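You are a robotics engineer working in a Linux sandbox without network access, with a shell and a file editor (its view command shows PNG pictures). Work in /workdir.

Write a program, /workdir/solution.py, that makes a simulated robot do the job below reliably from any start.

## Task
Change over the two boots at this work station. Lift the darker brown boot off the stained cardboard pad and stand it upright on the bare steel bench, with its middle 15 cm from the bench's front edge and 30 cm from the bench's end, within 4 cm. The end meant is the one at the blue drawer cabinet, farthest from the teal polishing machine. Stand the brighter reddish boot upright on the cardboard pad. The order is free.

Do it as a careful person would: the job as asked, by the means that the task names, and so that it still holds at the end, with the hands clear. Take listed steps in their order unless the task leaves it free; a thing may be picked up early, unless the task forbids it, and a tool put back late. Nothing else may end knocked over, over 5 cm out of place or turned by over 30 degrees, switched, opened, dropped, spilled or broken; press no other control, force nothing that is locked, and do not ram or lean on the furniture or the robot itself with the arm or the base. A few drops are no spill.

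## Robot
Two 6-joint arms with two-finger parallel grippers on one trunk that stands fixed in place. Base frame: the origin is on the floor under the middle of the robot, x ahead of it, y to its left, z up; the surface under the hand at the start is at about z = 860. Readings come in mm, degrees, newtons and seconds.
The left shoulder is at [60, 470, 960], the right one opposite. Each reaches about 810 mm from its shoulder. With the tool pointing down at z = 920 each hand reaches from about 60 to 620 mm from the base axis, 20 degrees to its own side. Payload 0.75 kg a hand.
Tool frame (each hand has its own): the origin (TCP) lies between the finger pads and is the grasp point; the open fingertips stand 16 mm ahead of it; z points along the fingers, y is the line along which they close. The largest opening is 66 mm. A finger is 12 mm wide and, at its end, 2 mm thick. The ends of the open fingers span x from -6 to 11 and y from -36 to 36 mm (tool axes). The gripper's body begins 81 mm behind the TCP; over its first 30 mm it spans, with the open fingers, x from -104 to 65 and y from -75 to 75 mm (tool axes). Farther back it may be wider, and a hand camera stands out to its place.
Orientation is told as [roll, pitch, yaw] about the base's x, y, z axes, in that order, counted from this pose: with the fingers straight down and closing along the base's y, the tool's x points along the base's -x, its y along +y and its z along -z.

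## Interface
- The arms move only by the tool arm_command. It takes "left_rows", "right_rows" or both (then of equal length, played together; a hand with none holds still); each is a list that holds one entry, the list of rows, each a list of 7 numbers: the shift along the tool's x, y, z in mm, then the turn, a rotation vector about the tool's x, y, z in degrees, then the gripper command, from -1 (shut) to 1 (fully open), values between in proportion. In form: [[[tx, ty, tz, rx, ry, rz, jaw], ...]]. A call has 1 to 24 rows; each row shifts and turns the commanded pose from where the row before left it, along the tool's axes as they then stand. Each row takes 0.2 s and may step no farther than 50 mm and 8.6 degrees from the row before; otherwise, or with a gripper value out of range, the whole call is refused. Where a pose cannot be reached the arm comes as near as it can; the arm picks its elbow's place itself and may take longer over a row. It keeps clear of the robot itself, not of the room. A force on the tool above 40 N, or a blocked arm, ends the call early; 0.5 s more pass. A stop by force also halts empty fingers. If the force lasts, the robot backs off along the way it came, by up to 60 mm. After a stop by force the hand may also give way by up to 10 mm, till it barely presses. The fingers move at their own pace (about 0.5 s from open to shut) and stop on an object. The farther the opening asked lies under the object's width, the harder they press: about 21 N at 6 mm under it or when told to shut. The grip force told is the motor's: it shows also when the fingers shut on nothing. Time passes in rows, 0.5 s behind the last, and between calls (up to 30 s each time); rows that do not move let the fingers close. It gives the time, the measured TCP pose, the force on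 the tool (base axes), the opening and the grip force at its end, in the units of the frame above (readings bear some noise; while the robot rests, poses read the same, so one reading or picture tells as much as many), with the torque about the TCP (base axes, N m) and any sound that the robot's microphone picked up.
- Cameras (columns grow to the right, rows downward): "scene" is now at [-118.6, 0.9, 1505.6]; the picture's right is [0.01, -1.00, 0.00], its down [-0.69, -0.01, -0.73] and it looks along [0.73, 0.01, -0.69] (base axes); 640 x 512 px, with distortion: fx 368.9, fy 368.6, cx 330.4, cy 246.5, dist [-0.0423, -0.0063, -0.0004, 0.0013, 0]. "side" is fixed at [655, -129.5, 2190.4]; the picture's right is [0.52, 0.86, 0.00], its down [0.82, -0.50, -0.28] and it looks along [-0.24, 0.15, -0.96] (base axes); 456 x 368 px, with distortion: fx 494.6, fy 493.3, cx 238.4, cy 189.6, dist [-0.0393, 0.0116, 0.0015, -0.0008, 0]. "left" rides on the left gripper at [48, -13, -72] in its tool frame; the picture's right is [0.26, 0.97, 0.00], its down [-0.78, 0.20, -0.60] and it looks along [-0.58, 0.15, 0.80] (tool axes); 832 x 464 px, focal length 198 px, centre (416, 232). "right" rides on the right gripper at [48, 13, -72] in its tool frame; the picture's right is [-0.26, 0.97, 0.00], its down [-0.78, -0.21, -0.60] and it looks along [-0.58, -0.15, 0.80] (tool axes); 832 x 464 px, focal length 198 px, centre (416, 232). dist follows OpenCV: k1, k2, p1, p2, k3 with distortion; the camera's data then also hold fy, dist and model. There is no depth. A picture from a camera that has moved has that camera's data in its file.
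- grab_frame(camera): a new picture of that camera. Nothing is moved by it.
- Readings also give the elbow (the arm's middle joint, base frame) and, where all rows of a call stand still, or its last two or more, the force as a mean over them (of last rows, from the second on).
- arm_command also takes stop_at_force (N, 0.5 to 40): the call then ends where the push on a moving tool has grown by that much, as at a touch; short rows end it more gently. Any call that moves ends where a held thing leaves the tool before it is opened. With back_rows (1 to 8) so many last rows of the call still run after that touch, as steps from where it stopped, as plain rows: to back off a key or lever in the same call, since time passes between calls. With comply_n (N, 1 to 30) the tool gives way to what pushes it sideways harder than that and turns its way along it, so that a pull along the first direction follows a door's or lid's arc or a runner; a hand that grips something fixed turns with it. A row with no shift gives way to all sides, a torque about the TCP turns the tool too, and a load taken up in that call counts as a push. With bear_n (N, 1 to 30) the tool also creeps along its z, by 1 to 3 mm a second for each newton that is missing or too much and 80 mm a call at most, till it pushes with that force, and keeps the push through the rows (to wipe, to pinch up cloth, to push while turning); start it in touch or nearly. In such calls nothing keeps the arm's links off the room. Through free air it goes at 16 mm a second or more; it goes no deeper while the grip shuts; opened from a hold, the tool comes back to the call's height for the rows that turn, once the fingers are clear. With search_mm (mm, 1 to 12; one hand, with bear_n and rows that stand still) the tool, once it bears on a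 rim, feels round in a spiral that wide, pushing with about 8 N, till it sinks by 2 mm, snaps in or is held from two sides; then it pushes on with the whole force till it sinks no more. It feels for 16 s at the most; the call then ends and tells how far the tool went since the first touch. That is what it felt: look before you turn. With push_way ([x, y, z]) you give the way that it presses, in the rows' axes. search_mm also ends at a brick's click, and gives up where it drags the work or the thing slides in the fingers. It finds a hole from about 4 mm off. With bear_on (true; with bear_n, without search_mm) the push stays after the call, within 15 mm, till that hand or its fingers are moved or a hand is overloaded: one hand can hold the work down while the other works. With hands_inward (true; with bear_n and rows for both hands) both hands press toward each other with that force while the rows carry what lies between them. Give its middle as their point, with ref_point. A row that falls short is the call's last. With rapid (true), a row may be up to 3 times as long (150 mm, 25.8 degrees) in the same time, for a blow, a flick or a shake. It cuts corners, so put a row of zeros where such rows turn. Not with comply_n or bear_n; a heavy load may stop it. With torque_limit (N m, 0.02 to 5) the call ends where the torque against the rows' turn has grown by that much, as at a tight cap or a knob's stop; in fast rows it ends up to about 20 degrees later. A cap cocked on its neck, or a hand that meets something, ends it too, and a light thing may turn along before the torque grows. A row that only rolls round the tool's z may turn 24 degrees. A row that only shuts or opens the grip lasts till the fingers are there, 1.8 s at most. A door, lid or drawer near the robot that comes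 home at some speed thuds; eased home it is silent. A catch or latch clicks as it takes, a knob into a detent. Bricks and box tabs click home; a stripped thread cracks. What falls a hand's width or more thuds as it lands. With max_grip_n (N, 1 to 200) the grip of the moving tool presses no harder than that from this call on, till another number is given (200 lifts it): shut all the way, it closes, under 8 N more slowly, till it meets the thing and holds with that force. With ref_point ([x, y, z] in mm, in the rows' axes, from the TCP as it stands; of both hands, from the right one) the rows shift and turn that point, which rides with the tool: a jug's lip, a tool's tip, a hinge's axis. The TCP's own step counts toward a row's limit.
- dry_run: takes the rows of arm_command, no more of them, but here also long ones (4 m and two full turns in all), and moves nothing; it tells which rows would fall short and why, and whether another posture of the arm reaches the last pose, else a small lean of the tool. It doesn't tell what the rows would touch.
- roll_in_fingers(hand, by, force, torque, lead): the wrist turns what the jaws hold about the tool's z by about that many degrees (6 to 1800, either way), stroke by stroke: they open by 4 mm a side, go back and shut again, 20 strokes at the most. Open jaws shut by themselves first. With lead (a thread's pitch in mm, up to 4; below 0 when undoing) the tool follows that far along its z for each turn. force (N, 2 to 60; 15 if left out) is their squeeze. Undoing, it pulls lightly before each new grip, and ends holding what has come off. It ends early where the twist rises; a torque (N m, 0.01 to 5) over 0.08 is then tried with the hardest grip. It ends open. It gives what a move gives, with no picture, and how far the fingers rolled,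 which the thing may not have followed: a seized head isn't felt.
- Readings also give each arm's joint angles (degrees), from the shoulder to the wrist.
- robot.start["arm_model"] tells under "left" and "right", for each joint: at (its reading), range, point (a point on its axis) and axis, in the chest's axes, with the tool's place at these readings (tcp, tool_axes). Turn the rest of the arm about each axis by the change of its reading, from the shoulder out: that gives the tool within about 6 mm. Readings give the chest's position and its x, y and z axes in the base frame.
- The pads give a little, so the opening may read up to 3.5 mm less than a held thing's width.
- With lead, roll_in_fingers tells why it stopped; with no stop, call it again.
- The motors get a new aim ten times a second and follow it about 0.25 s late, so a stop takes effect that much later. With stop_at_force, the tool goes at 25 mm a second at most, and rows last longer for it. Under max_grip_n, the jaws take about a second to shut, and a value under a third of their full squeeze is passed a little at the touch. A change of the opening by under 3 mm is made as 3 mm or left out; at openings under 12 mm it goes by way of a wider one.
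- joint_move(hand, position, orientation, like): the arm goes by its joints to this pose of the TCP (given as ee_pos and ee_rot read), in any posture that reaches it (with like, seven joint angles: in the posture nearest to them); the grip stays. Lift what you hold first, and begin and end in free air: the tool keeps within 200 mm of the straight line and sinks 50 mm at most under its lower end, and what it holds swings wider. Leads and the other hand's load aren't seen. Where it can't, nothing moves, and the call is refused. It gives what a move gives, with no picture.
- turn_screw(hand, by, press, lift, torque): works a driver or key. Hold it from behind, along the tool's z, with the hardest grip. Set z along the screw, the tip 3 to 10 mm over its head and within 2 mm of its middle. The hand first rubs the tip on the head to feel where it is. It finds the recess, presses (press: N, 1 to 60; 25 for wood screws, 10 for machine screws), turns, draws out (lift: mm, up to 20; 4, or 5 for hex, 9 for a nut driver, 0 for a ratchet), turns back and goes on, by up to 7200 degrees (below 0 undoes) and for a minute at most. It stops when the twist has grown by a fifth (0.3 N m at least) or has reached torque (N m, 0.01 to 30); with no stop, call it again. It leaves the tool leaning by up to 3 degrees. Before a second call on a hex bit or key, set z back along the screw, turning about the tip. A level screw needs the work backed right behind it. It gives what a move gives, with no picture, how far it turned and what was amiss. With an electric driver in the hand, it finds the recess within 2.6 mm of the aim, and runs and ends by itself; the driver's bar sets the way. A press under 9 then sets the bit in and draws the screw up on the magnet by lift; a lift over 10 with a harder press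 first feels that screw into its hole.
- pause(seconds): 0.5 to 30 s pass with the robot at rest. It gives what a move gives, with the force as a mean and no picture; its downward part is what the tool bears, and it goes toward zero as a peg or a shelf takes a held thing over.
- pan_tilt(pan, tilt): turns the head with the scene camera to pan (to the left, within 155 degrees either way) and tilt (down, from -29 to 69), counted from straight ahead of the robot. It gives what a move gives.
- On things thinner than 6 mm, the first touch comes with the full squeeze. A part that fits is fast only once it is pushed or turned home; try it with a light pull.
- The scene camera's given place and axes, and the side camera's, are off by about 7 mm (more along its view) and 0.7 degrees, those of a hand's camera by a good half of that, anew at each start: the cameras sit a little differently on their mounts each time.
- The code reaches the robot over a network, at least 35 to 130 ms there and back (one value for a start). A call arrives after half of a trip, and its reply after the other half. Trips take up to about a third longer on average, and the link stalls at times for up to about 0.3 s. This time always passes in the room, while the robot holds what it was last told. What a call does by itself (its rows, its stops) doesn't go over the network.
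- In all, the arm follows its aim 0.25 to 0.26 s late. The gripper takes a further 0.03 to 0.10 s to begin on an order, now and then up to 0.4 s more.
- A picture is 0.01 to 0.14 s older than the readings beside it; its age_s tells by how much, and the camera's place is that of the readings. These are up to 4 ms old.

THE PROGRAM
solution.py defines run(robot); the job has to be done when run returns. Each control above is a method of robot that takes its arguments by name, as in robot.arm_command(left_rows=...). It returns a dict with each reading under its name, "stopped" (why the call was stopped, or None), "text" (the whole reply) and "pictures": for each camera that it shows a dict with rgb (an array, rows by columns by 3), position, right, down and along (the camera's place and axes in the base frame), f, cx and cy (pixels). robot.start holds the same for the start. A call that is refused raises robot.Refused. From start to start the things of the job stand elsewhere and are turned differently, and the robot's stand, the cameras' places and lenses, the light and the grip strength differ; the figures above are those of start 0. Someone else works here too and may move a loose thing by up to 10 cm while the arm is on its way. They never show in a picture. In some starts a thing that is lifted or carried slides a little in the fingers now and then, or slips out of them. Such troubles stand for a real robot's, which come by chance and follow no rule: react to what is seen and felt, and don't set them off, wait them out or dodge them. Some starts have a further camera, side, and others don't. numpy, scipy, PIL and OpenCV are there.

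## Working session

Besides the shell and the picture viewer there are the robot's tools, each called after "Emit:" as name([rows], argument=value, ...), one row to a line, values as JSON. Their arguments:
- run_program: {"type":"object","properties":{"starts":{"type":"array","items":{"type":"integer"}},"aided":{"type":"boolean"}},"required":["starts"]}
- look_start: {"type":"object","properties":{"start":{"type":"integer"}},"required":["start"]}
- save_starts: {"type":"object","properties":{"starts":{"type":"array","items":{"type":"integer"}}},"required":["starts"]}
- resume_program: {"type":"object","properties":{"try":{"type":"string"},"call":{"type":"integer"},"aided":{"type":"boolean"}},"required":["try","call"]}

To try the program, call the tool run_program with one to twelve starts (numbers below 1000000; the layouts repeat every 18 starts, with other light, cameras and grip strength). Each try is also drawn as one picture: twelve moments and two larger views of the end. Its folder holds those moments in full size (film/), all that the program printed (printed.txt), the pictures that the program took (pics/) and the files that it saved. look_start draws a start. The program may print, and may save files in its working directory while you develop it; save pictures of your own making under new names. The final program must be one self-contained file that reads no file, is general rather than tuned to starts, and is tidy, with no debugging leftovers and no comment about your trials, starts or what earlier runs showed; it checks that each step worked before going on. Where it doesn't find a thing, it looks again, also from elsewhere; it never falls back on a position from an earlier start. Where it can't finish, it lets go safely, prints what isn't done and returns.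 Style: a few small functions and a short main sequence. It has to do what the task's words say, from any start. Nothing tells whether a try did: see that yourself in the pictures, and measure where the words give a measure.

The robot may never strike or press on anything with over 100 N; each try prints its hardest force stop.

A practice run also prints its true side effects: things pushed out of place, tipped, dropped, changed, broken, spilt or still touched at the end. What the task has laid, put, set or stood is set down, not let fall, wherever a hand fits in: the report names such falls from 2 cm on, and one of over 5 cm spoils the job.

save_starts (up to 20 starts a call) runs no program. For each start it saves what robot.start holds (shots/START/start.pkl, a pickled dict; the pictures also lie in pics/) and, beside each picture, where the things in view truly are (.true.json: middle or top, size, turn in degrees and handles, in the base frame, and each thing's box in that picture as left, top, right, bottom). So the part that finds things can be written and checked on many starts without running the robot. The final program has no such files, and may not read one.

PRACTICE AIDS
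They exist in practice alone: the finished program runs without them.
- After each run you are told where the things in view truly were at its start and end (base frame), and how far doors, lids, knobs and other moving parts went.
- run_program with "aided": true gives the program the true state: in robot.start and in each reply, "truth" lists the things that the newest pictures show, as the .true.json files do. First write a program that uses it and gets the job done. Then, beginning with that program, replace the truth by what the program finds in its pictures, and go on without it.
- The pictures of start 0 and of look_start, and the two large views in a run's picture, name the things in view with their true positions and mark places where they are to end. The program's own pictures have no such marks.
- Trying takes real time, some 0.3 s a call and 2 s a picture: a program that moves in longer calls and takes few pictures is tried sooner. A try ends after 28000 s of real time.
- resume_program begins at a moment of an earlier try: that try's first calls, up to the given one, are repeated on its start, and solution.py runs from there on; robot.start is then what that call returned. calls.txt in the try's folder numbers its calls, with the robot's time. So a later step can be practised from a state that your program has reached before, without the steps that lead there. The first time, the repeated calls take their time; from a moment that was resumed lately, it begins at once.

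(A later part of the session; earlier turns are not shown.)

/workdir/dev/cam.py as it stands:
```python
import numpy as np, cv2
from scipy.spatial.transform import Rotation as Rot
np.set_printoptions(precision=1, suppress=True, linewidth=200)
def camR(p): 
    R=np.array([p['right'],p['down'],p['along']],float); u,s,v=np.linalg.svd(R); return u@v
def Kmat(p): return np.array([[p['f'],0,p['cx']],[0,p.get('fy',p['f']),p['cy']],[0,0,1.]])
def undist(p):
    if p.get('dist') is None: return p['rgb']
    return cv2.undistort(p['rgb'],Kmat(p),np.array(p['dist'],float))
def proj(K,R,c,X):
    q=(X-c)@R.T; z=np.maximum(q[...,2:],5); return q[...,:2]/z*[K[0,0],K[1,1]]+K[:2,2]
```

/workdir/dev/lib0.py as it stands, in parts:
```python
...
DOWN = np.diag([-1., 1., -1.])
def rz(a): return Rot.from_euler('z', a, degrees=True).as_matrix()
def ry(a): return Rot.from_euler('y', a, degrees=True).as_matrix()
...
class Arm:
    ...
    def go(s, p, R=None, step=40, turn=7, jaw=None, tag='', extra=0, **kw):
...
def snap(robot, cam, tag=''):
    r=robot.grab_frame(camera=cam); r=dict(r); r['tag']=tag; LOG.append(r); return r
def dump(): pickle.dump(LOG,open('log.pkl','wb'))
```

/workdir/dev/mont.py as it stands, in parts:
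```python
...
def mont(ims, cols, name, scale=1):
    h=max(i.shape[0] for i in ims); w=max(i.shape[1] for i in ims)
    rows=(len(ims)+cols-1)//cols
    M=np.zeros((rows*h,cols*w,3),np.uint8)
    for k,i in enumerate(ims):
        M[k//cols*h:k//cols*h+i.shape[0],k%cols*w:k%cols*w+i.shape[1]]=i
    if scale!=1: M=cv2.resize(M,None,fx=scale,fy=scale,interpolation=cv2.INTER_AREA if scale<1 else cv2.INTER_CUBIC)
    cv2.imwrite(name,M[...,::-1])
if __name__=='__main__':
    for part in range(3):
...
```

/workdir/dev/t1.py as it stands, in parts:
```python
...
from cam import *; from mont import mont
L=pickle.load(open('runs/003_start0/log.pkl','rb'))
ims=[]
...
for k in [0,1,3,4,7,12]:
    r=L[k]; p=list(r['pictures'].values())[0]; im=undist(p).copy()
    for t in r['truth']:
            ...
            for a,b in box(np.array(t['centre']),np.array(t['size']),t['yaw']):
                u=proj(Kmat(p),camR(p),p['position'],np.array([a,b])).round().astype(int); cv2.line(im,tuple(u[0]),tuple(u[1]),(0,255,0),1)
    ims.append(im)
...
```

View /workdir/dev/a.png

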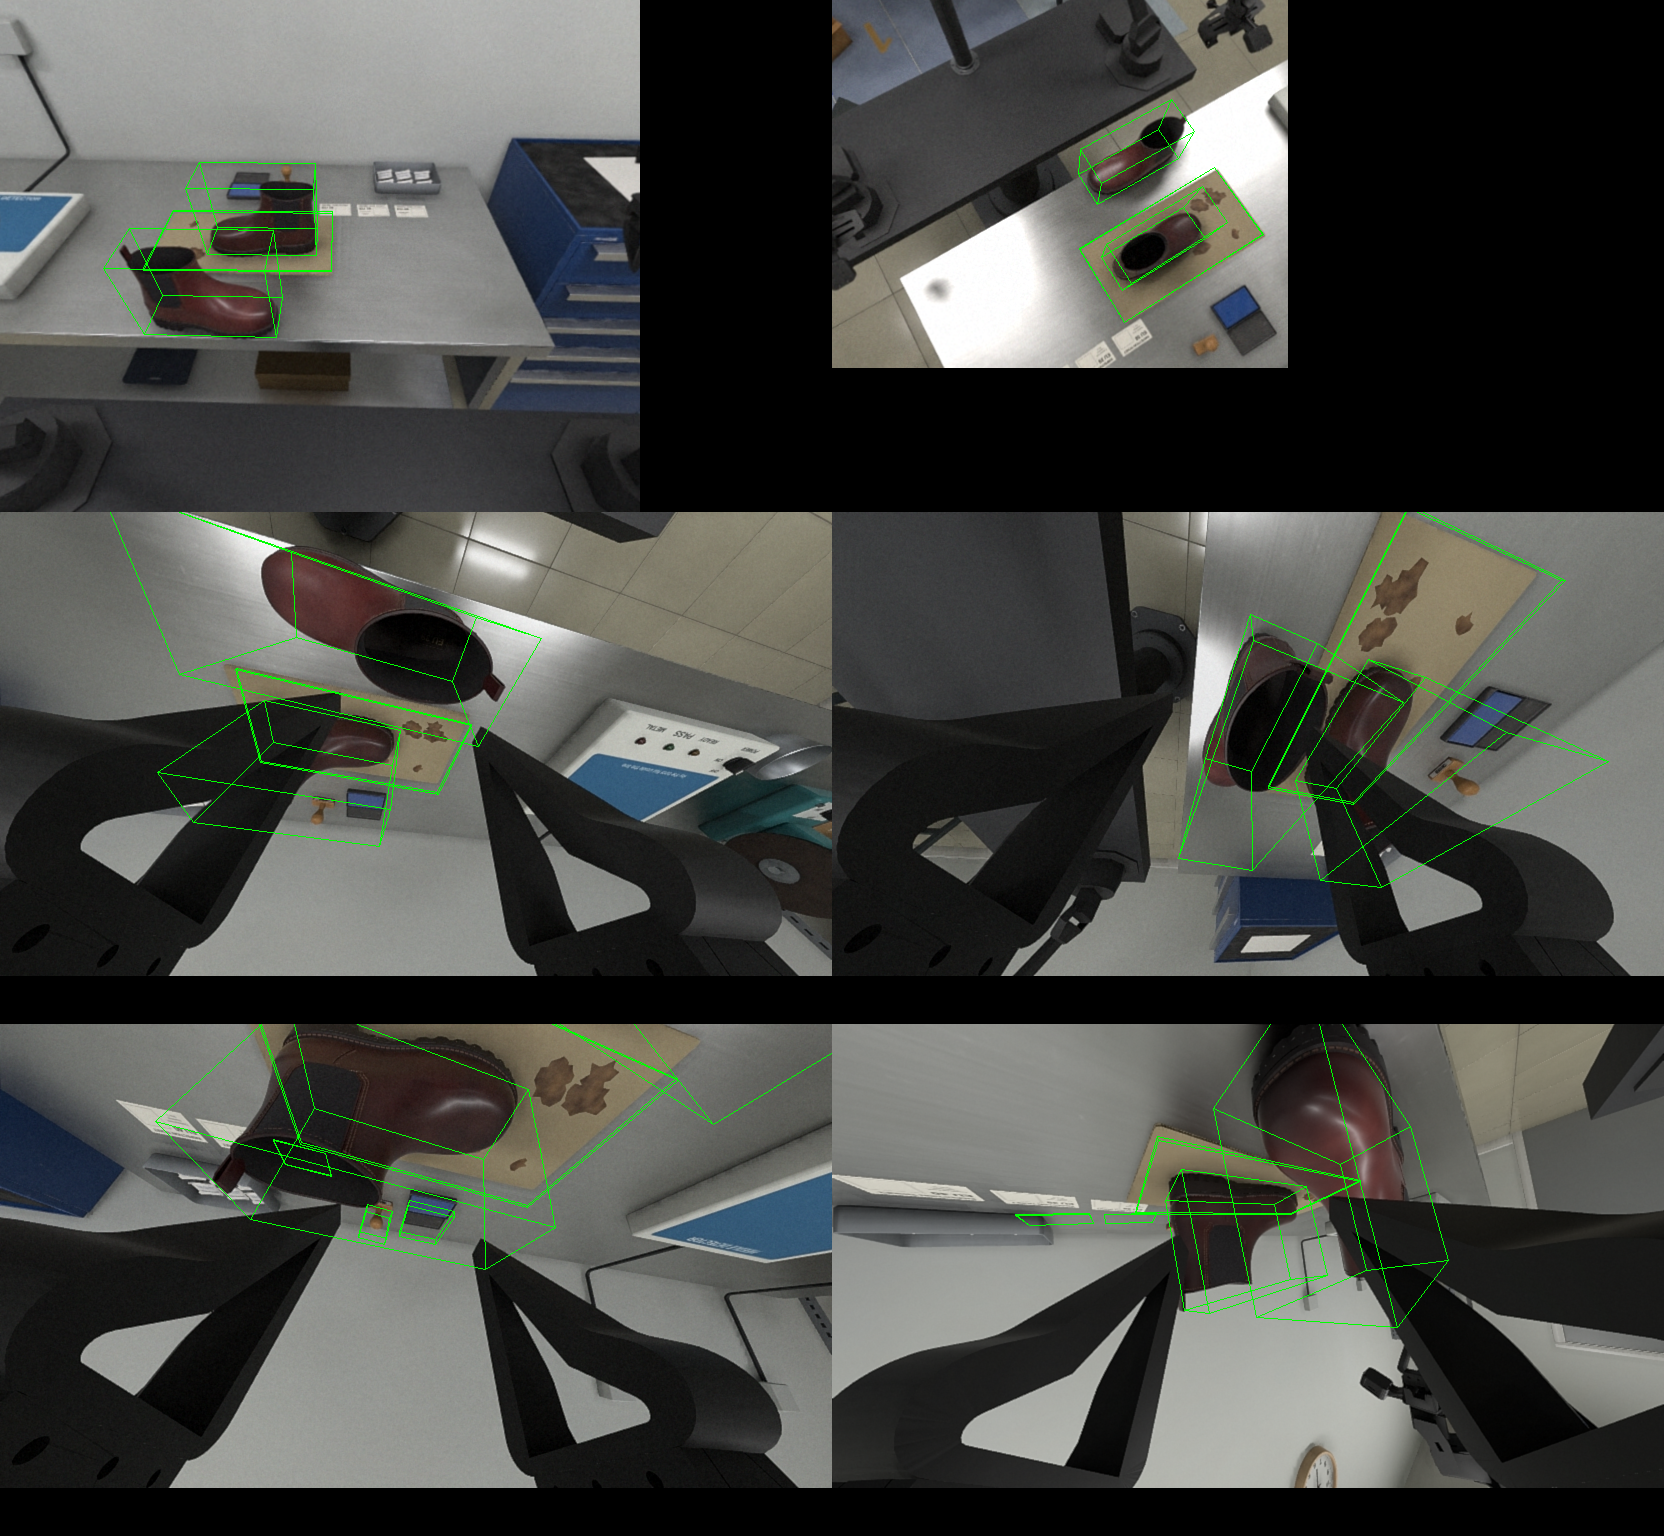

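```bash
cd /workdir; cat > dev/e2.py <<'E'
def run(robot):
    L,Rr=Arm(robot,'left'),Arm(robot,'right')
    L.go(L.p+[0,0,60])
    Rr.go([250,-450,1150],DOWN)
    L.go([250,520,1150],DOWN)
    for pan,tilt in [(0,45),(20,50),(-20,40)]:
        robot.pan_tilt(pan=pan,tilt=tilt); snap(robot,'scene')
    snap(robot,'side')
    for p,R in [([400,330,1160],DOWN),([400,230,1160],DOWN),([400,160,1130],DOWN),([330,200,1150],DOWN),([450,230,1150],ry(-10)@DOWN),([520,200,1150],ry(-20)@DOWN),([560,200,1130],ry(-25)@DOWN),
                ([500,350,1150],rz(-45)@DOWN),([540,400,1100],rz(-90)@ry(-15)@DOWN),([560,400,1000],rz(-90)@ry(-45)@DOWN),([480,480,1000],rz(-90)@ry(-45)@DOWN),([400,480,1050],rz(-90)@ry(-30)@DOWN),([250,400,1150],ry(-20)@DOWN),([230,250,1130],ry(-20)@DOWN)]:
        L.go(p,R); snap(robot,'left')
    L.go([250,520,1150],DOWN)
    for p,R in [([400,-100,1100],rz(60)@ry(-30)@DOWN),([500,-80,1100],rz(70)@ry(-35)@DOWN),([550,-80,1000],rz(90)@ry(-55)@DOWN),([420,-60,1000],rz(90)@ry(-55)@DOWN),([350,-20,1050],rz(45)@ry(-45)@DOWN),([300,80,1100],rz(45)@ry(-40)@DOWN),([400,100,1110],rz(60)@ry(-55)@DOWN)]:
        Rr.go(p,R); snap(robot,'right')
    dump()
E
cat dev/lib0.py dev/e2.py > solution.py
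```

```text
(no output)
```

Emit:
run_program(starts=[11], aided=true)

```text
start 11: the program ran to its end; ended at 49 s after 53 calls; force stops 0; side effects: none; picture: runs/004_start11/film.png
truly, at the start (base frame, mm): dark right boot middle [579.0, 129.0, 962.0], turned 90.0 degrees; reddish left boot middle [415.0, 240.0, 959.0], turned 91.0 degrees; stained cardboard pad middle [590.0, 180.0, 862.0], turned 90.0 degrees
truly, at the end (base frame, mm): dark right boot middle [579.0, 129.0, 962.0], turned 90.0 degrees; reddish left boot middle [415.0, 240.0, 959.0], turned 91.0 degrees; stained cardboard pad middle [590.0, 180.0, 862.0], turned 90.0 degrees; inspection ticket middle [740.0, -50.0, 860.0], turned -89.0 degrees
.07] w 65.9 0.0 q [1.9, 27.7, 0.0, 43.9, 16.0, 107.2, -82.9] None []
 left t 27.1 cmd [ 560.  400. 1000.] err [-2.1  1.1  4.3] rot [ 0.2 -0.3 -0. ] F [3.2, 0.6, 5.4] M [0.12, 0.26, -0.16] w 65.9 0.1 q [-8.2, 31.0, 0.0, 66.8, 44.2, 90.1, -101.6] None []
 left t 28.4 cmd [ 480.  480. 1000.] err [ 2.1  1.1 -9.5] rot [-1.1  1.2  0.3] F [15.5, 5.8, -2.0] M [0.0, -0.23, 0.27] w 65.9 0.0 q [-20.1, 21.4, 0.0, 85.7, 42.3, 92.4, -115.1] None []
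 left t 29.8 cmd [ 400.  480. 1050.] err [ 4.3  4.2 -6. ] rot [-1.3  0.6  0.1] F [12.7, 5.5, 2.9] M [0.0, -0.31, 0.18] w 65.9 0.0 q [-18.8, 1.7, 0.0, 96.6, 29.3, 92.8, -110.0] None []
 left t 33.1 cmd [ 250.  400. 1150.] err [-0.8  3.5 -5.3] rot [-0.3  0.1 -0.2] F [1.4, 0.1, -8.6] M [-0.17, -0.19, -0.06] w 65.9 0.0 q [28.3, -39.3, 0.0, 109.3, -9.0, 92.2, 26.4] None []
 left t 34.8 cmd [ 230.  250. 1130.] err [-2.2  5.3  0.1] rot [ 0.  -0.4  0. ] F [-3.7, 9.3, -7.5] M [0.27, 0.25, 0.04] w 65.9 0.2 q [65.4, -22.3, 0.0, 101.3, -18.5, 92.1, 63.3] None []
 left t 36.9 cmd [ 250.  520. 1150.] err [-3.6 -0.5 -2.9] rot [-0.7 -0.7 -0.4] F [-5.9, -3.1, -10.6] M [0.1, -0.26, 0.08] w 65.9 0.1 q [-15.8, -28.9, 0.0, 100.3, 0.9, 108.2, -15.9] None []
 right t 39.5 cmd [ 400. -100. 1100.] err [-1.9 -5.1  4.3] rot [ 0.2  0.3 -0.3] F [-9.9, -10.3, -6.5] M [-0.33, 0.16, 0.03] w 65.9 0.2 q [43.9, 8.3, 0.0, 76.1, 8.8, 66.9, -17.1] None []
 right t 40.8 cmd [ 500.  -80. 1100.] err [-2.3 -3.2  2.6] rot [ 0.3  0.2 -0.3] F [-16.4, -10.8, -9.4] M [0.07, -0.2, -0.11] w 65.9 0.0 q [34.9, 28.3, 0.0, 48.1, 20.2, 74.6, -35.1] None []
 right t 42.6 cmd [ 550.  -80. 1000.] err [-2.8 -0.1  1.5] rot [ 0.   0.2 -0.4] F [-21.0, -7.7, -2.6] M [-0.07, -0.21, -0.22] w 65.9 0.0 q [24.9, 40.1, 0.0, 56.6, 54.4, 65.7, -80.6] None []
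 right t 44.1 cmd [ 420.  -60. 1000.] err [  1.2   1.  -11.3] rot [-0.5  1.2  0.1] F [14.3, 8.8, -1.8] M [-0.1, 0.08, 0.22] w 65.9 0.1 q [34.3, 21.0, 0.0, 91.3, 61.7, 50.6, -89.6] None []
 right t 46.2 cmd [ 350.  -20. 1050.] err [  0.2  -1.1 -10.2] rot [-0.5  0.9 -0. ] F [-0.3, -3.8, -6.4] M [0.22, 0.02, 0.04] w 65.9 0.0 q [61.2, 9.2, 0.0, 92.9, -18.7, 36.6, 27.3] None []
 right t 47.8 cmd [ 300.   80. 1100.] err [ 1.9 -2.3  3. ] rot [ 0.4 -0.5  0. ] F [-5.6, -18.7, -7.7] M [0.1, -0.15, 0.06] w 65.9 0.1 q [71.8, 25.8, 0.0, 54.6, -19.1, 63.6, 29.6] None []
 right t 49.3 cmd [ 400.  100. 1110.] err [-2.8 -3.4  1.3] rot [-0.3 -0.  -0. ] F [-11.3, -18.1, -6.7] M [-0.32, 0.1, -0.01] w 65.9 0.0 q [59.1, 29.1, 0.0, 54.5, 0.9, 41.6, -1.4] None []
```

```bash
cd /workdir; cat > dev/shape.py <<'E'
import sys,pickle,json,glob; sys.path.insert(0,'dev')
from cam import *; from mont import mont
from scipy.optimize import least_squares
from scipy.ndimage import map_coordinates
from scipy.sparse import lil_matrix
# rings: z, back, front, half width rear, half width front, side shift rear, side shift front
Z=np.array([0,28,40,52,64,76,88,102,120,142,165.])
S0=np.array([[-133,130,38,52,0,0],[-134,134,39,53,0,0],[-132,130,37,50,0,0],[-133,127,38,47,0,0],[-133,118,38,42,0,0],[-132,85,38,36,0,0],[-130,35,38,34,0,0],[-128,8,37,34,0,0],[-126,-5,36,35,0,0],[-126,-10,37,37,0,0],[-128,-8,38,38,0,0]],float)
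T=np.linspace(0,2*np.pi,40,endpoint=False)
def rings(S,ex,mirror):
    top,slope,saddle,e0,e1=ex
    z=Z.copy(); z[-1]=top
    out=[]
    for i,(b,f,wr,wf,sr,sf) in enumerate(S):
        e=e0+(e1-e0)*min(1,z[i]/120)
        c=np.sign(np.cos(T))*abs(np.cos(T))**e; s=np.sign(np.sin(T))*abs(np.sin(T))**e; u=(c+1)/2
        zz=z[i]+0*T+(slope*c+saddle*c*c if i==len(S)-1 else 0)
        out.append(np.stack([b+(f-b)*u,mirror*(sr+(sf-sr)*u)+s*(wr+(wf-wr)*u),zz],1))
    return np.array(out)
def world(Rg,t):
    a=np.radians(t['yaw']); R=np.array([[np.cos(a),-np.sin(a),0],[np.sin(a),np.cos(a),0],[0,0,1]])
    return Rg@R.T+[t['centre'][0],t['centre'][1],t['foot_top_z'][0]]
def sil(uv,shape):
    m=np.zeros(shape,np.uint8); q=np.clip(uv*16,-1e6,1e6).round().astype(np.int32)
    for i in range(len(q)-1): cv2.fillConvexPoly(m,cv2.convexHull(q[i:i+2].reshape(-1,2)),1,shift=4)
    return m
def load():
    V=[]
    for run in ['003_start0','004_start11']:
        for r in pickle.load(open(f'runs/{run}/log.pkl','rb')):
            n,p=list(r['pictures'].items())[0]
            V.append(dict(cam=n,p=p,run=run,truth=r['truth']))
    return V
if __name__=='__main__':
    V=load(); ims=[]
    for k,v in enumerate(V):
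        if v['run']!='004_start11' or v['cam'] in('scene','side'): continue
        p=v['p']; im=undist(p).copy()
        for t in v['truth']:
            if 'boot' in t['name']:
                uv=proj(Kmat(p),camR(p),p['position'],world(rings(S0,[165,0,0,.8,1],1),t))
                cs,_=cv2.findContours(sil(uv,im.shape[:2]),cv2.RETR_LIST,cv2.CHAIN_APPROX_NONE); cv2.drawContours(im,cs,-1,(0,255,0),1)
        cv2.putText(im,str(k),(10,30),0,1,(255,0,0),2); ims.append(im[:340])
    mont(ims,3,'dev/a.png',0.75)
E
python3 dev/shape.py
```

```text
(no output)
```

View /workdir/dev/a.png

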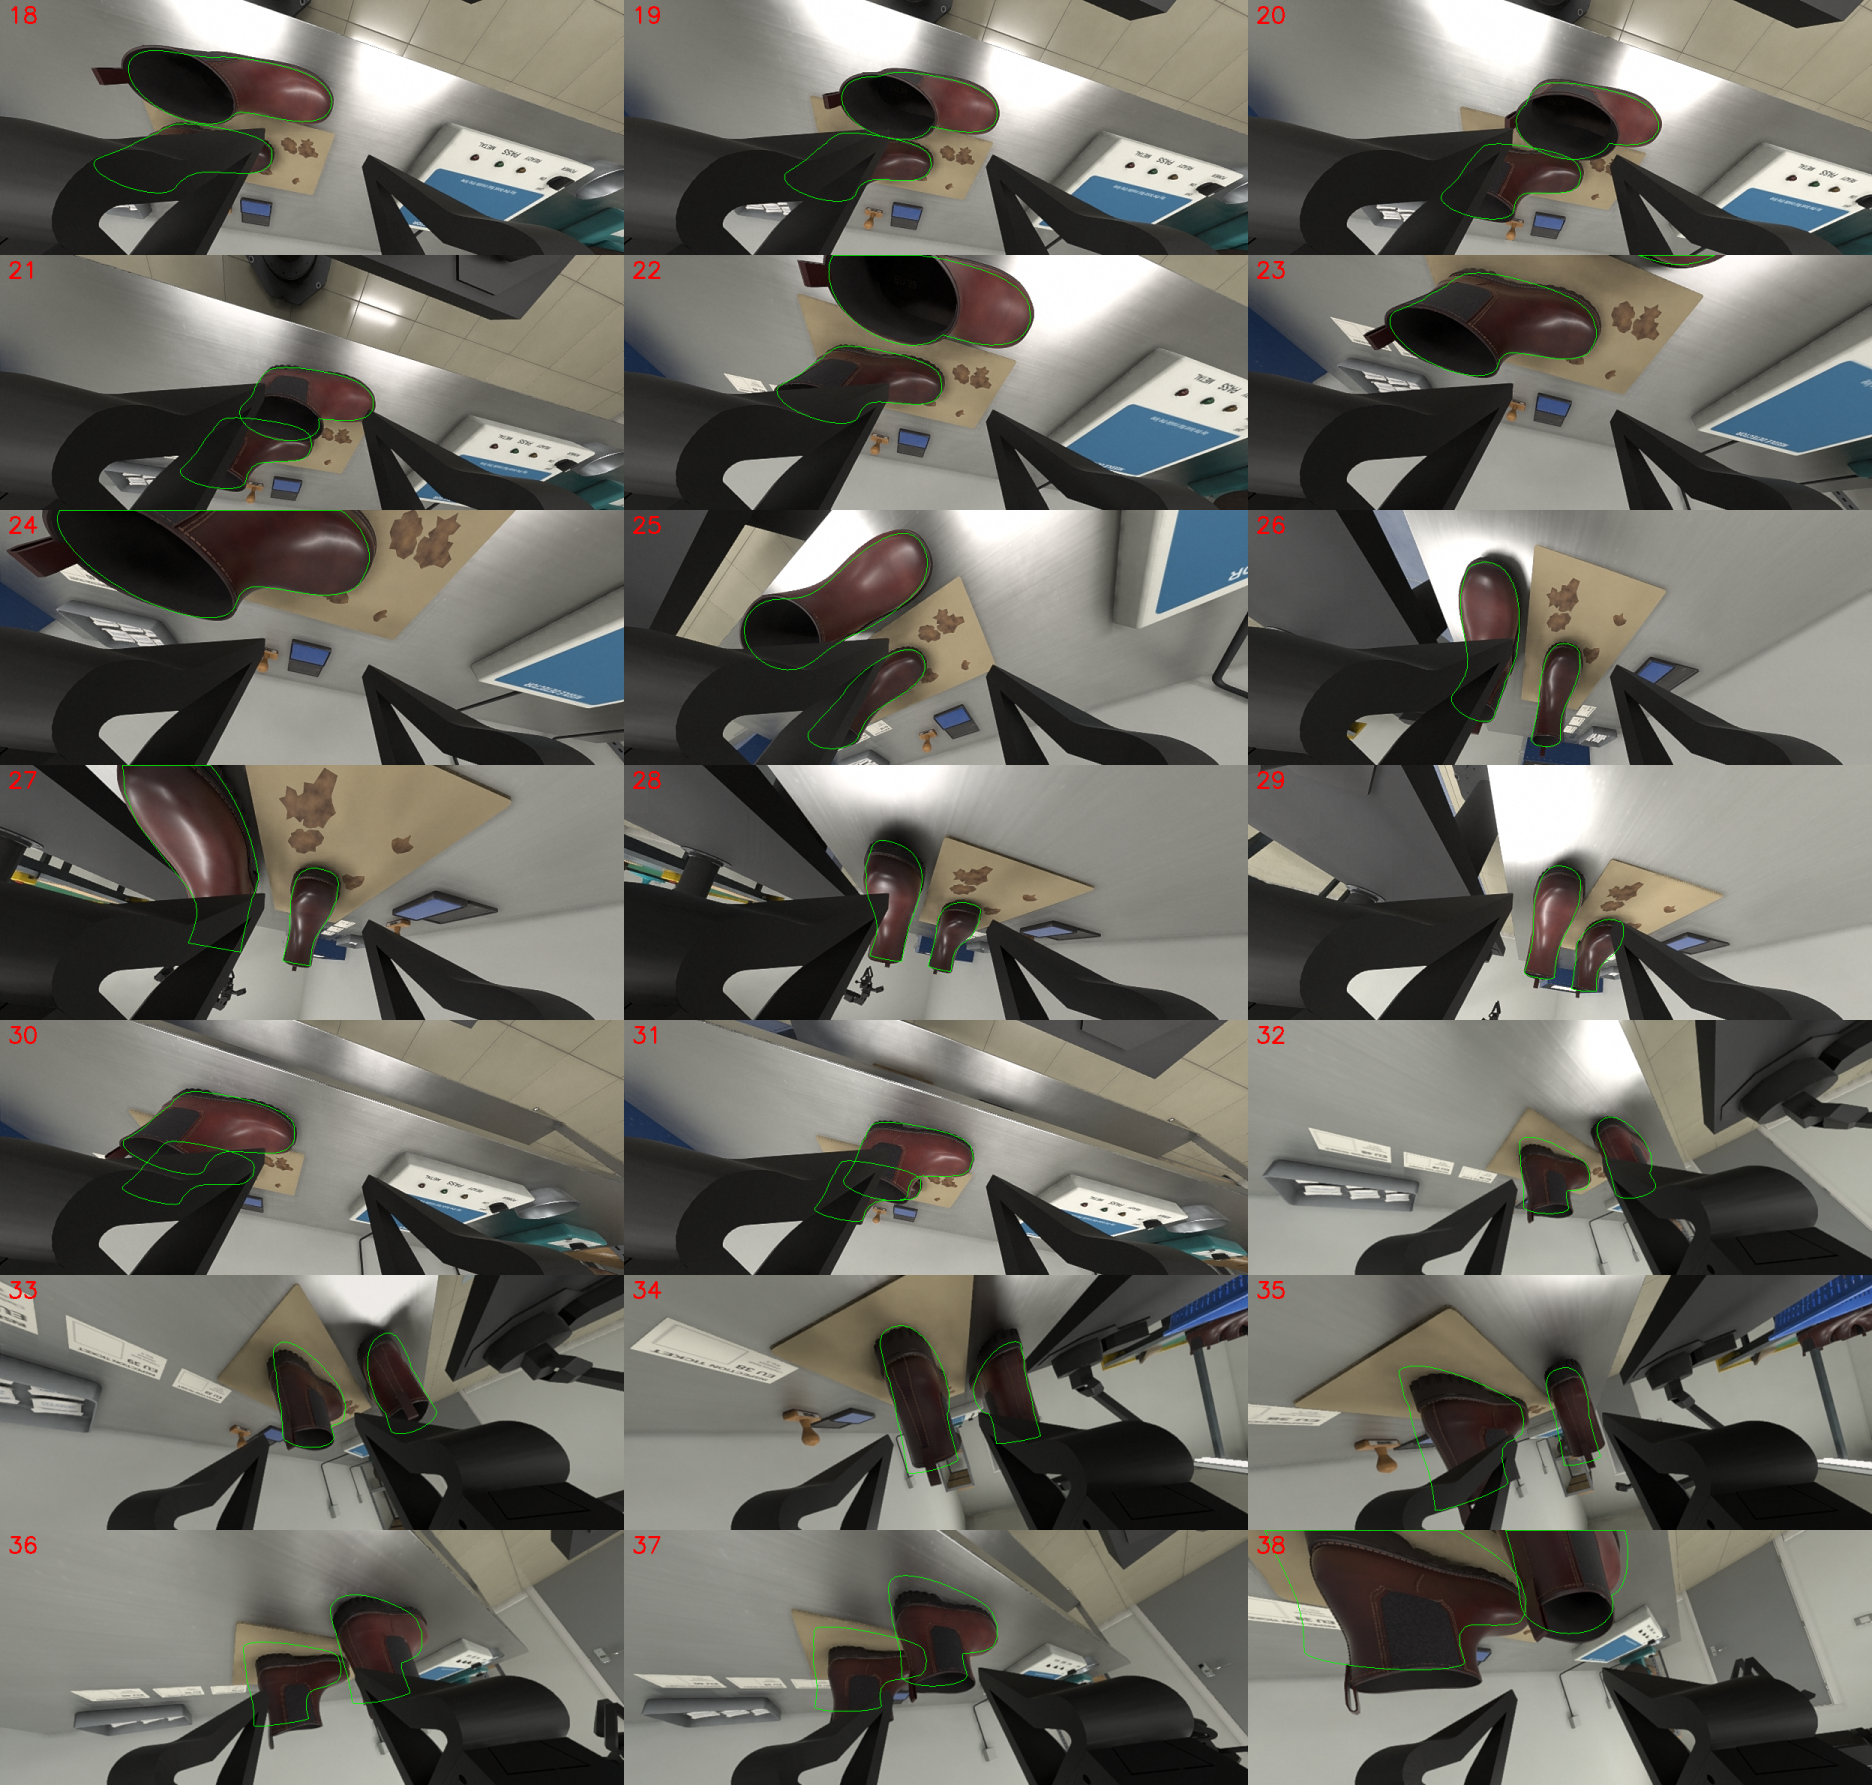

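```bash
cd /workdir; cat > dev/shapefit.py <<'E'
from shape import *
V=load()
# static finger masks
for run in set(v['run'] for v in V):
    for c in ('left','right'):
        vs=[v for v in V if v['run']==run and v['cam']==c]
        G=np.array([v['p']['rgb'].max(2) for v in vs]); m=(np.max(G,0)<85).astype(np.uint8); m[:150]=0
        m=cv2.dilate(cv2.morphologyEx(m,cv2.MORPH_CLOSE,np.ones((9,9))),np.ones((9,9)))
        for v in vs: v['mask']=m
for v in V:
    p=v['p']; im=undist(p).astype(np.float32); v['im']=im; v['K']=Kmat(p); v['R']=camR(p)
    v['g']=cv2.GaussianBlur(np.sqrt(im[...,1]+2),(0,0),0.7); v.setdefault('mask',np.zeros(im.shape[:2],np.uint8))
    v['boots']=[t for t in v['truth'] if 'boot' in t['name']]; v['d']=np.zeros(6)
    v['pad']=[t for t in v['truth'] if 'cardboard' in t['name']][0]
def P(v,d,X): return proj(v['K'],v['R']@Rot.from_rotvec(d[3:],degrees=True).as_matrix().T,v['p']['position']+d[:3],X)
mir=lambda t: 1 if 'dark' in t['name'] else -1
def dense(Rg):
    return np.concatenate([Rg[:-1]*(1-a)+Rg[1:]*a for a in (0,.5)]+[Rg[-1:]]).reshape(-1,3)
def match(v,S,ex,rad):
    H,W=v['g'].shape; out=[]; sils=[]
    for t in v['boots']: sils.append(sil(P(v,v['d'],world(rings(S,ex,mir(t)),t)),(H,W)))
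    for bi,t in enumerate(v['boots']):
        X=world(dense(rings(S,ex,mir(t))),t); uv=P(v,v['d'],X)
        if ((X-v['p']['position'])@v['R'][2]).min()<20: continue
        m=sils[bi]; sd=cv2.distanceTransform(m,cv2.DIST_L2,5)-cv2.distanceTransform(1-m,cv2.DIST_L2,5); sb=cv2.GaussianBlur(sd,(0,0),2)
        blk=v['mask'].copy()
        for bj in range(len(sils)):
            if bj!=bi: blk|=cv2.dilate(sils[bj],np.ones((7,7)))
        ok=(uv[:,0]>rad+3)&(uv[:,0]<W-rad-4)&(uv[:,1]>rad+3)&(uv[:,1]<H-rad-4)
        idx=np.where(ok)[0]; at=lambda A,q: map_coordinates(A.astype(np.float32),[q[...,1],q[...,0]],order=1)
        idx=idx[(at(sd,uv[idx])<1.1)&(at(blk,uv[idx])<.1)]
        if not len(idx): continue
        gy,gx=np.gradient(sb); n=-np.stack([at(gx,uv[idx]),at(gy,uv[idx])],1); n/=np.linalg.norm(n,axis=1,keepdims=True)+1e-9
        s=np.arange(-rad,rad+.01,.25); q=uv[idx,None]+s[:,None]*n[:,None]
        e=at(v['g'],q+n[:,None])-at(v['g'],q-n[:,None]); e*=(at(blk,q)<.1)
        k=e.argmax(1); good=(e.max(1)>1.0)&(k>0)&(k<len(s)-1)
        out.append((t,idx[good],q[np.arange(len(k)),k][good],n[good]))
    # pad edges
    t=v['pad']; a=np.linspace(-.45,.45,12); X=np.concatenate([np.stack([a*450,s*112.5+0*a,4+0*a],1) for s in(-1,1)]+[np.stack([s*225+0*a,a*225,4+0*a],1) for s in(-1,1)])
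    N=np.repeat([[0,-1,0],[0,1,0],[-1,0,0],[1,0,0]],12,0); Xw=world(X,t); uv=P(v,v['d'],Xw)
    tg=P(v,v['d'],world(X+np.cross(N,[0,0,1]),t))-uv; n=np.stack([tg[:,1],-tg[:,0]],1); n/=np.linalg.norm(n,axis=1,keepdims=True)+1e-9
    n*=np.sign(((P(v,v['d'],world(X+N,t))-uv)*n).sum(1))[:,None]
    blk=v['mask'].copy()
    for m in sils: blk|=cv2.dilate(m,np.ones((7,7)))
    im=cv2.GaussianBlur(v['im'],(0,0),1); tan=(im[...,1]-im[...,2])/(im[...,1]+im[...,2]+20)
    ok=(uv[:,0]>rad+3)&(uv[:,0]<W-rad-4)&(uv[:,1]>rad+3)&(uv[:,1]<H-rad-4)
    at=lambda A,q: map_coordinates(A.astype(np.float32),[q[...,1],q[...,0]],order=1)
    s=np.arange(-rad,rad+.01,.25); q=uv[:,None]+s[:,None]*n[:,None]
    e=(at(tan,q-1.5*n[:,None])-at(tan,q+1.5*n[:,None]))*(at(blk,q)<.1); k=e.argmax(1); good=ok&(e.max(1)>.05)&(k>0)&(k<len(s)-1)&(at(blk,uv)<.1)
    return out,(Xw[good],q[np.arange(len(k)),k][good],n[good])
def res(v,d,S,ex,M,cache=None):
    r=[((P(v,d,world((cache or {}).get(mir(t),None) if cache else dense(rings(S,ex,mir(t))),t)[idx])-q)*n).sum(1) for t,idx,q,n in M[0]]
    X,q,n=M[1]; r.append(((P(v,d,X)-q)*n).sum(1))
    r.append(d/([10]*3+[3]*3 if v['cam'] in('left','right') else [7]*3+[.7]*3))
    return np.concatenate(r)
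S=S0.copy(); ex=np.array([165,0,0,.8,1.])
for it,rad in enumerate([25,18,12,8,5,5,4,4,3,3,3,3]):
    Ms=[]
    for v in V:
        M=match(v,S,ex,rad if v['cam'] in('left','right') else min(rad,5)); Ms.append(M)
        c={m:dense(rings(S,ex,m)) for m in(1,-1)}
        v['d']=least_squares(lambda d:res(v,d,S,ex,M,c),v['d'],loss='cauchy',f_scale=max(1,rad/5)).x
    if it<4: continue
    def allres(x,Vs):
        S_=x[:S.size].reshape(S.shape); e=x[S.size:S.size+5]; c={m:dense(rings(S_,e,m)) for m in(1,-1)}
        return [res(v,v['d'],S_,e,M,c) for v,M in zip(V,Ms)]
    def prior(x):
        S_=x[:S.size].reshape(S.shape); e=x[S.size:]
        return np.concatenate([((S_-S0)/[8,20,6,6,4,6]).ravel(),(np.diff(S_[:,[0,2,3,4,5]],2,axis=0)/[2,1.5,3,.7,1.5]).ravel(),(e-[165,0,0,.8,1])/[10,5,5,.2,.2]])
    x=np.r_[S.ravel(),ex]
    for gn in range(3):
        r0=allres(x,V); p0=prior(x); nx=len(x); J=[np.zeros((len(r),nx)) for r in r0]; Jp=np.zeros((len(p0),nx))
        for j in range(nx):
            y=x.copy(); y[j]+=1e-3; r1=allres(y,V); Jp[:,j]=(prior(y)-p0)/1e-3
            for k in range(len(V)): J[k][:,j]=(r1[k]-r0[k])/1e-3
        A=Jp.T@Jp; b=Jp.T@p0; keep=[]
        S_=x[:S.size].reshape(S.shape); e=x[S.size:]; c={m:dense(rings(S_,e,m)) for m in(1,-1)}
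        for k,v in enumerate(V):
            Jd=np.stack([(res(v,v['d']+1e-3*np.eye(6)[j],S_,e,Ms[k],c)-r0[k])/1e-3 for j in range(6)],1)
            w=1/(1+r0[k]**2); w[-6:]=1; Hd=np.linalg.inv(Jd.T*w@Jd); B=J[k].T*w@Jd; gd=Jd.T*w@r0[k]
            A+=J[k].T*w@J[k]-B@Hd@B.T; b+=J[k].T*w@r0[k]-B@Hd@gd; keep.append((Hd,B,gd))
        dx=-np.linalg.solve(A,b); x=x+dx
        for v,(Hd,B,gd) in zip(V,keep): v['d']=v['d']-Hd@(gd+B.T@dx)
    S=x[:S.size].reshape(S.shape); ex=x[S.size:]
    print(it,np.median(abs(np.concatenate(r0))),ex.round(2).tolist())
print(np.c_[Z,S]); ims=[]
for k,v in enumerate(V):
    print(k,v['cam'],v['d'],np.median(abs(r0[k])).round(2),len(r0[k]))
    im=v['im'].astype(np.uint8).copy()
    for t in v['boots']:
        uv=P(v,v['d'],world(rings(S,ex,mir(t)),t))
        cs,_=cv2.findContours(sil(uv,im.shape[:2]),cv2.RETR_LIST,cv2.CHAIN_APPROX_NONE); cv2.drawContours(im,cs,-1,(0,255,0),1)
        cv2.polylines(im,[(uv[-1]*16).astype(np.int32)],True,(0,255,255),1,shift=4)
    cv2.putText(im,str(k),(10,30),0,1,(255,0,0),2); ims.append(im[:300,:700])
mont([ims[k] for k in(3,5,7,8,9,10,13,18,20,23,25,27,34,37,38)],3,'dev/a.png',0.9)
pickle.dump((S,ex,[v['d'] for v in V]),open('dev/shape.pkl','wb'))
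E
time PYTHONPATH=dev python3 dev/shapefit.py
```

```text
Traceback (most recent call last):
  File "/workdir/dev/shapefit.py", line 1, in <module>
    from shape import *
  File "/workdir/dev/shape.py", line 2, in <module>
    from cam import *; from mont import mont
    ^^^^^^^^^^^^^^^^^
  File "/workdir/dev/cam.py", line 1, in <module>
    import numpy as np, cv2
ModuleNotFoundError: No module named 'cv2'

real	0m0.106s
user	0m0.141s
sys	0m0.019s
```

View /workdir/dev/a.png

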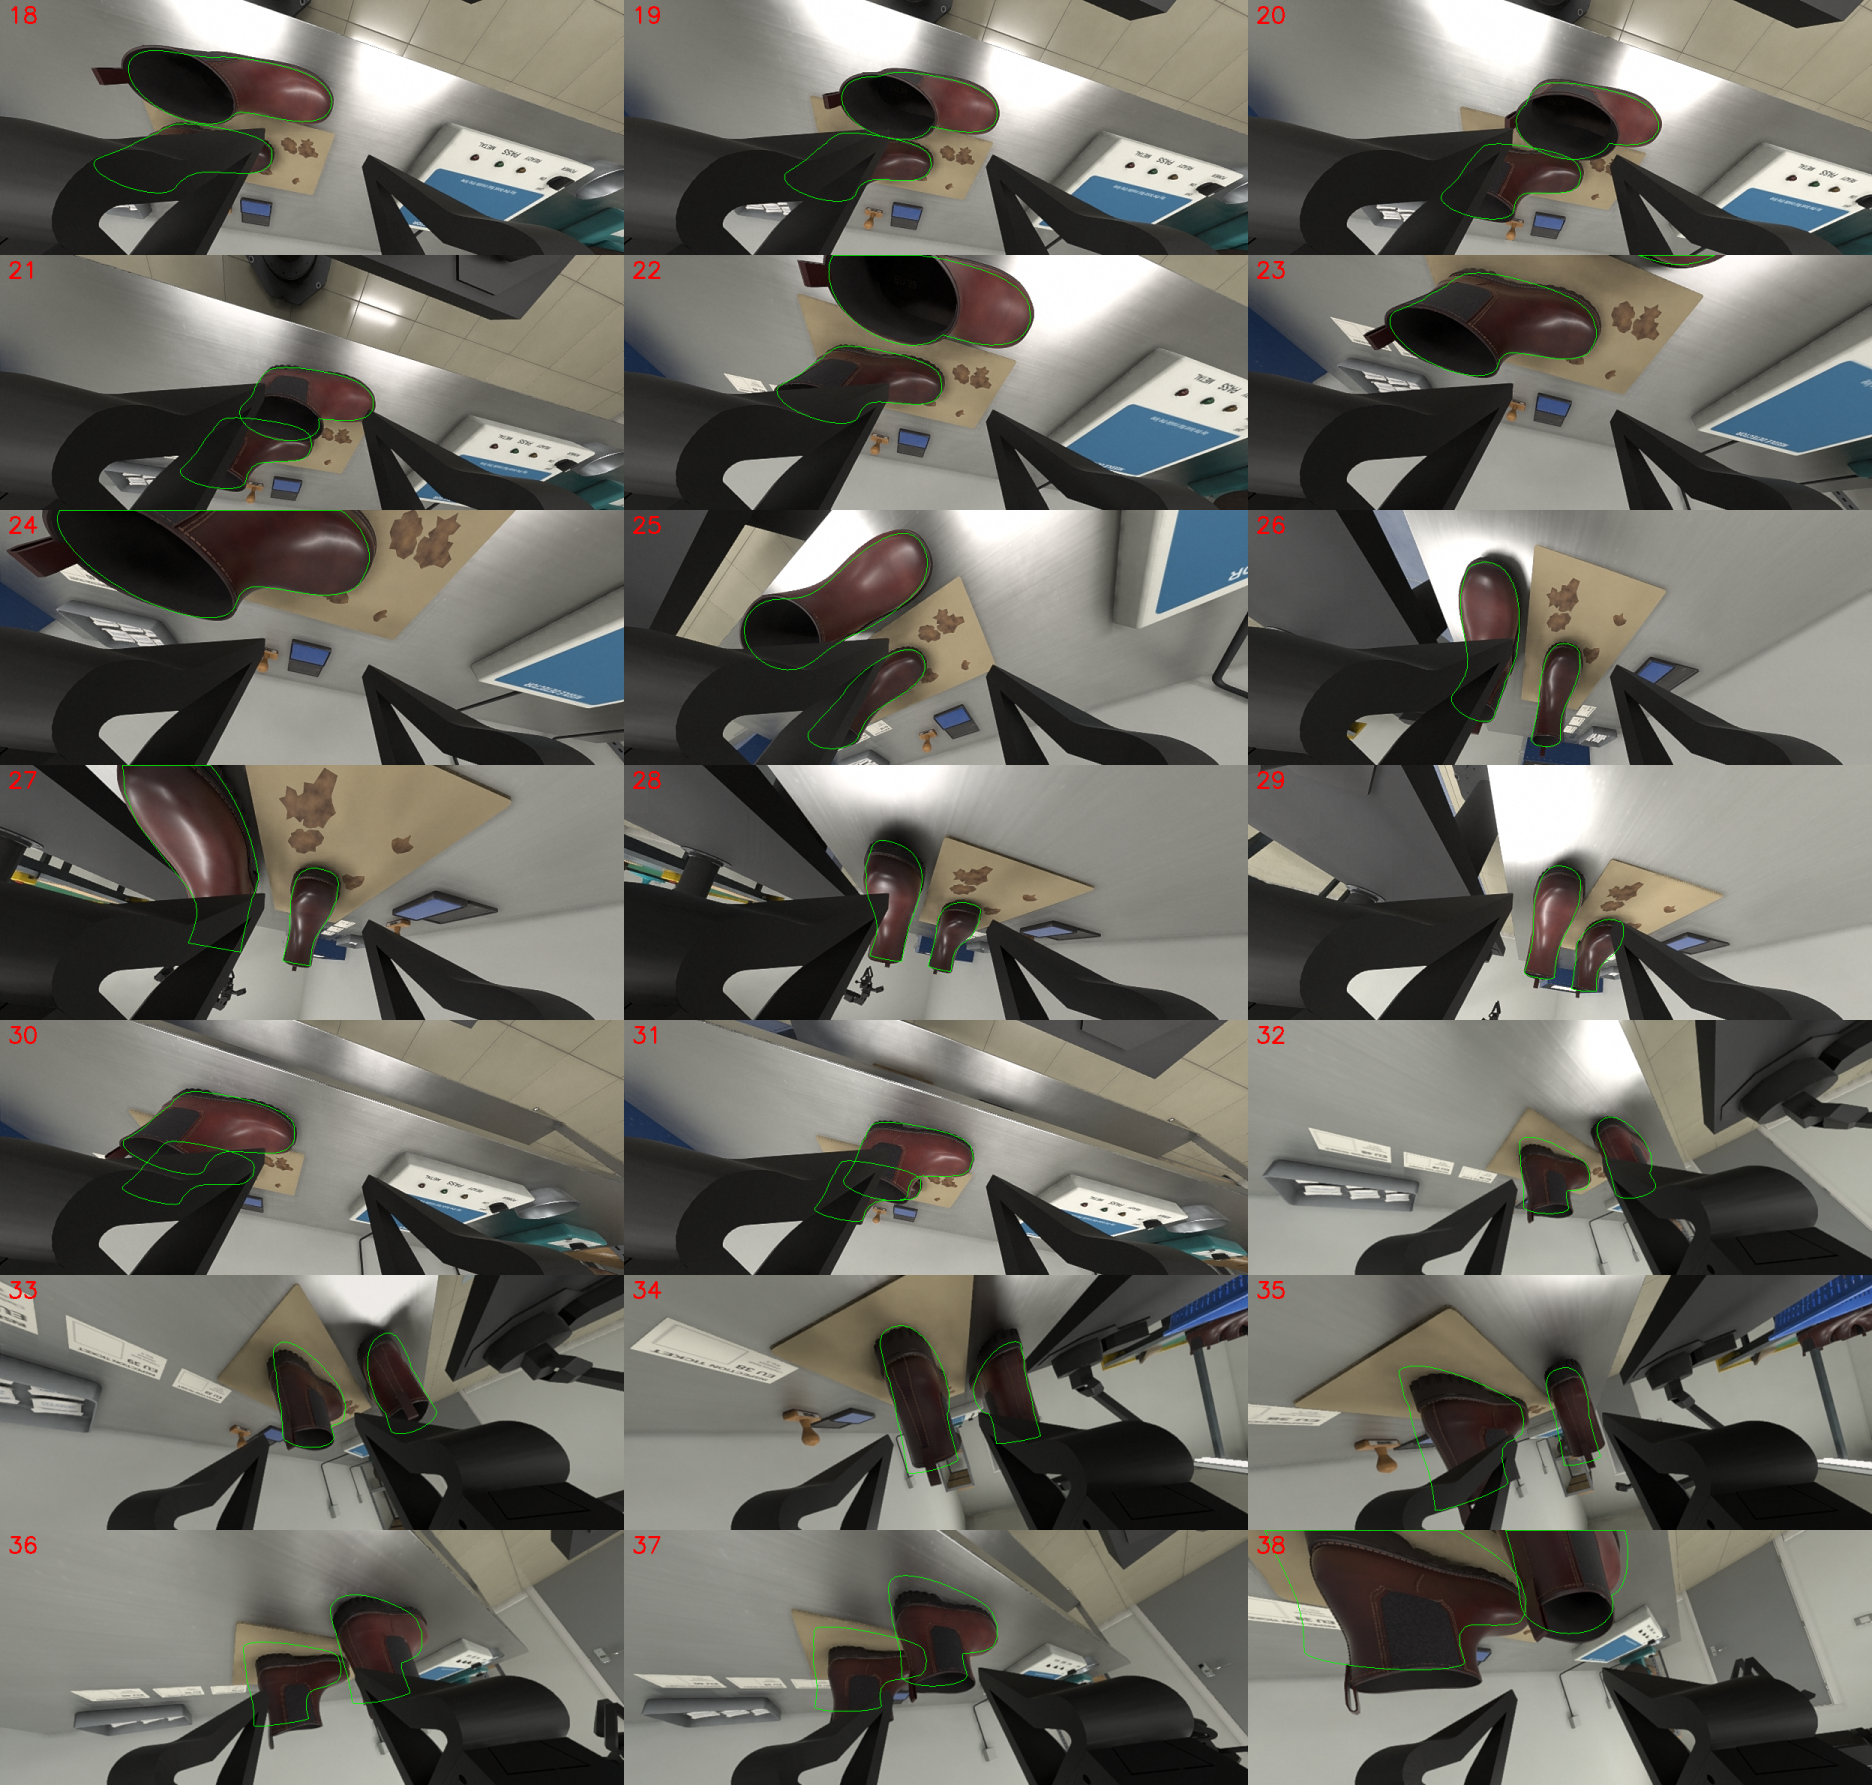

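```bash
cd /workdir; time python3 dev/shapefit.py
```

```text
4 0.4753375643655723 [167.3, 1.34, 5.57, 0.66, 0.95]
5 0.38120014497619126 [167.16, 1.89, 6.49, 0.62, 0.94]
6 0.34080466712020535 [167.2, 1.86, 6.39, 0.61, 0.94]
7 0.32636451621927204 [167.14, 2.08, 6.32, 0.6, 0.94]
8 0.32288731342582305 [166.87, 2.11, 6.57, 0.6, 0.94]
9 0.3227251565137982 [166.83, 2.04, 6.48, 0.6, 0.94]
10 0.3175754349793918 [167.03, 2.03, 6.28, 0.6, 0.94]
11 0.31824398614952815 [167.14, 2.05, 6.35, 0.6, 0.93]
[[   0.  -128.6  124.6   38.    52.5   -1.9    2.3]
 [  28.  -132.1  133.2   42.4   51.2   -1.7    4.9]
 [  40.  -131.6  130.3   42.2   47.8   -1.7    5. ]
 [  52.  -132.7  125.3   40.9   48.    -1.6    3.6]
 [  64.  -132.9  103.3   39.6   43.4   -1.4    0.4]
 [  76.  -130.    45.6   38.6   38.8   -1.3   -0.5]
 [  88.  -127.8   26.2   38.7   38.8   -1.3   -0.2]
 [ 102.  -125.4   11.5   38.5   38.8   -1.4    0. ]
 [ 120.  -123.8    0.3   38.3   39.3   -1.4   -0. ]
 [ 142.  -124.7   -6.1   38.    39.5   -1.4   -0.5]
 [ 165.  -129.    -6.4   37.9   37.9   -1.    -0.8]]
0 scene [-6.   2.5  3.2 -0.9 -0.8  0.7] 0.28 182
1 side [ 0.3 -2.3 -0.7  0.1  0.1  0.7] 0.32 196
2 scene [-5.7  3.1  3.2 -0.6 -0.9  0.5] 0.28 194
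3 left [ -4.1   0.9 -11.1   2.   -3.4  -1.1] 0.37 116
4 left [ 3.1 -3.3 -5.6  2.  -2.9 -1.6] 0.42 100
5 left [ 2.1 -1.8 -7.9  2.2 -3.2 -1.7] 0.29 100
6 left [ -2.5   0.2 -10.9   2.1  -3.5  -1.7] 0.37 98
7 left [ 1.  -2.3 -6.4  2.8 -3.4 -1.6] 0.28 87
8 left [ 0.2 -2.  -5.4  2.8 -3.3 -1.7] 0.38 55
9 left [-0.3 -2.4 -6.5  2.8 -3.5 -1.9] 0.45 49
10 left [ 0.9 -3.6 -6.   3.3 -3.3 -1.6] 0.34 78
11 left [ 4.4 -4.1 -4.9  4.4 -1.7 -1.9] 0.31 67
12 right [10.   8.8 -4.9 -4.2 -4.2  2.4] 0.49 51
13 right [11.  15.2 -1.  -2.2 -4.1  3. ] 0.44 71
14 scene [-11.7  -1.6  11.4  -0.3   0.2   0.2] 0.25 164
15 scene [-10.7  -2.7  10.6  -0.5  -0.    0.1] 0.26 156
16 scene [-12.7   3.2   9.9  -0.3   0.1   0.1] 0.25 162
17 side [ 0.7  3.7 -5.3 -0.1  0.  -0.2] 0.25 201
18 left [ 1.4 -0.7 -4.2 -0.6 -0.4 -0.1] 0.36 109
19 left [ 3.8 -0.1 -3.2 -0.6  0.  -0.3] 0.32 104
20 left [ 3.9  1.6 -2.7 -0.8  0.1 -0.3] 0.31 99
21 left [ 5.5 -0.2 -0.8 -0.6  0.5 -0. ] 0.22 86
22 left [ 2.3  0.1 -2.6 -0.6 -0.1 -0. ] 0.28 116
23 left [ 5.7 -2.9 -1.1 -0.1  0.2 -0. ] 0.36 103
24 left [ 4.4 -1.7 -1.6 -0.2  0.1 -0.1] 0.25 67
25 left [ 1.4 -2.3 -3.6 -0.7 -0.2 -0.3] 0.31 111
26 left [-3.5 -4.3 -3.5 -0.8 -0.4 -0.1] 0.46 158
27 left [-3.6 -6.9  1.7 -0.3 -0.3  0.5] 0.48 114
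28 left [-0.4 -8.1  0.3 -0.5 -0.4  0.2] 0.47 141
29 left [ 2.5 -7.5  0.7 -0.3 -0.  -0.1] 0.46 153
30 left [ 2.   0.8 -4.  -0.8 -0.3 -0.2] 0.3 70
31 left [ 5.1 -0.1 -0.4 -0.8  0.6  0.3] 0.26 82
32 right [-8.4 -8.7  5.6  2.3  4.  -2.9] 0.27 123
33 right [ -5.7 -13.1   5.1   2.8   4.4  -2.2] 0.36 135
34 right [ -1.9 -14.1   3.1   3.1   4.2  -1.6] 0.42 131
35 right [  2.6 -13.4   1.9   3.4   4.5  -1.9] 0.51 124
36 right [-9.9 -6.6 -4.1  2.9  3.6 -4.7] 0.34 88
37 right [-4.5 -8.7  5.2  1.5  5.  -3.1] 0.29 107
38 right [ -3.9 -12.5   1.4   2.1   5.5  -2.1] 0.32 79
real	0m19.448s
user	0m20.800s
sys	0m1.475s
```

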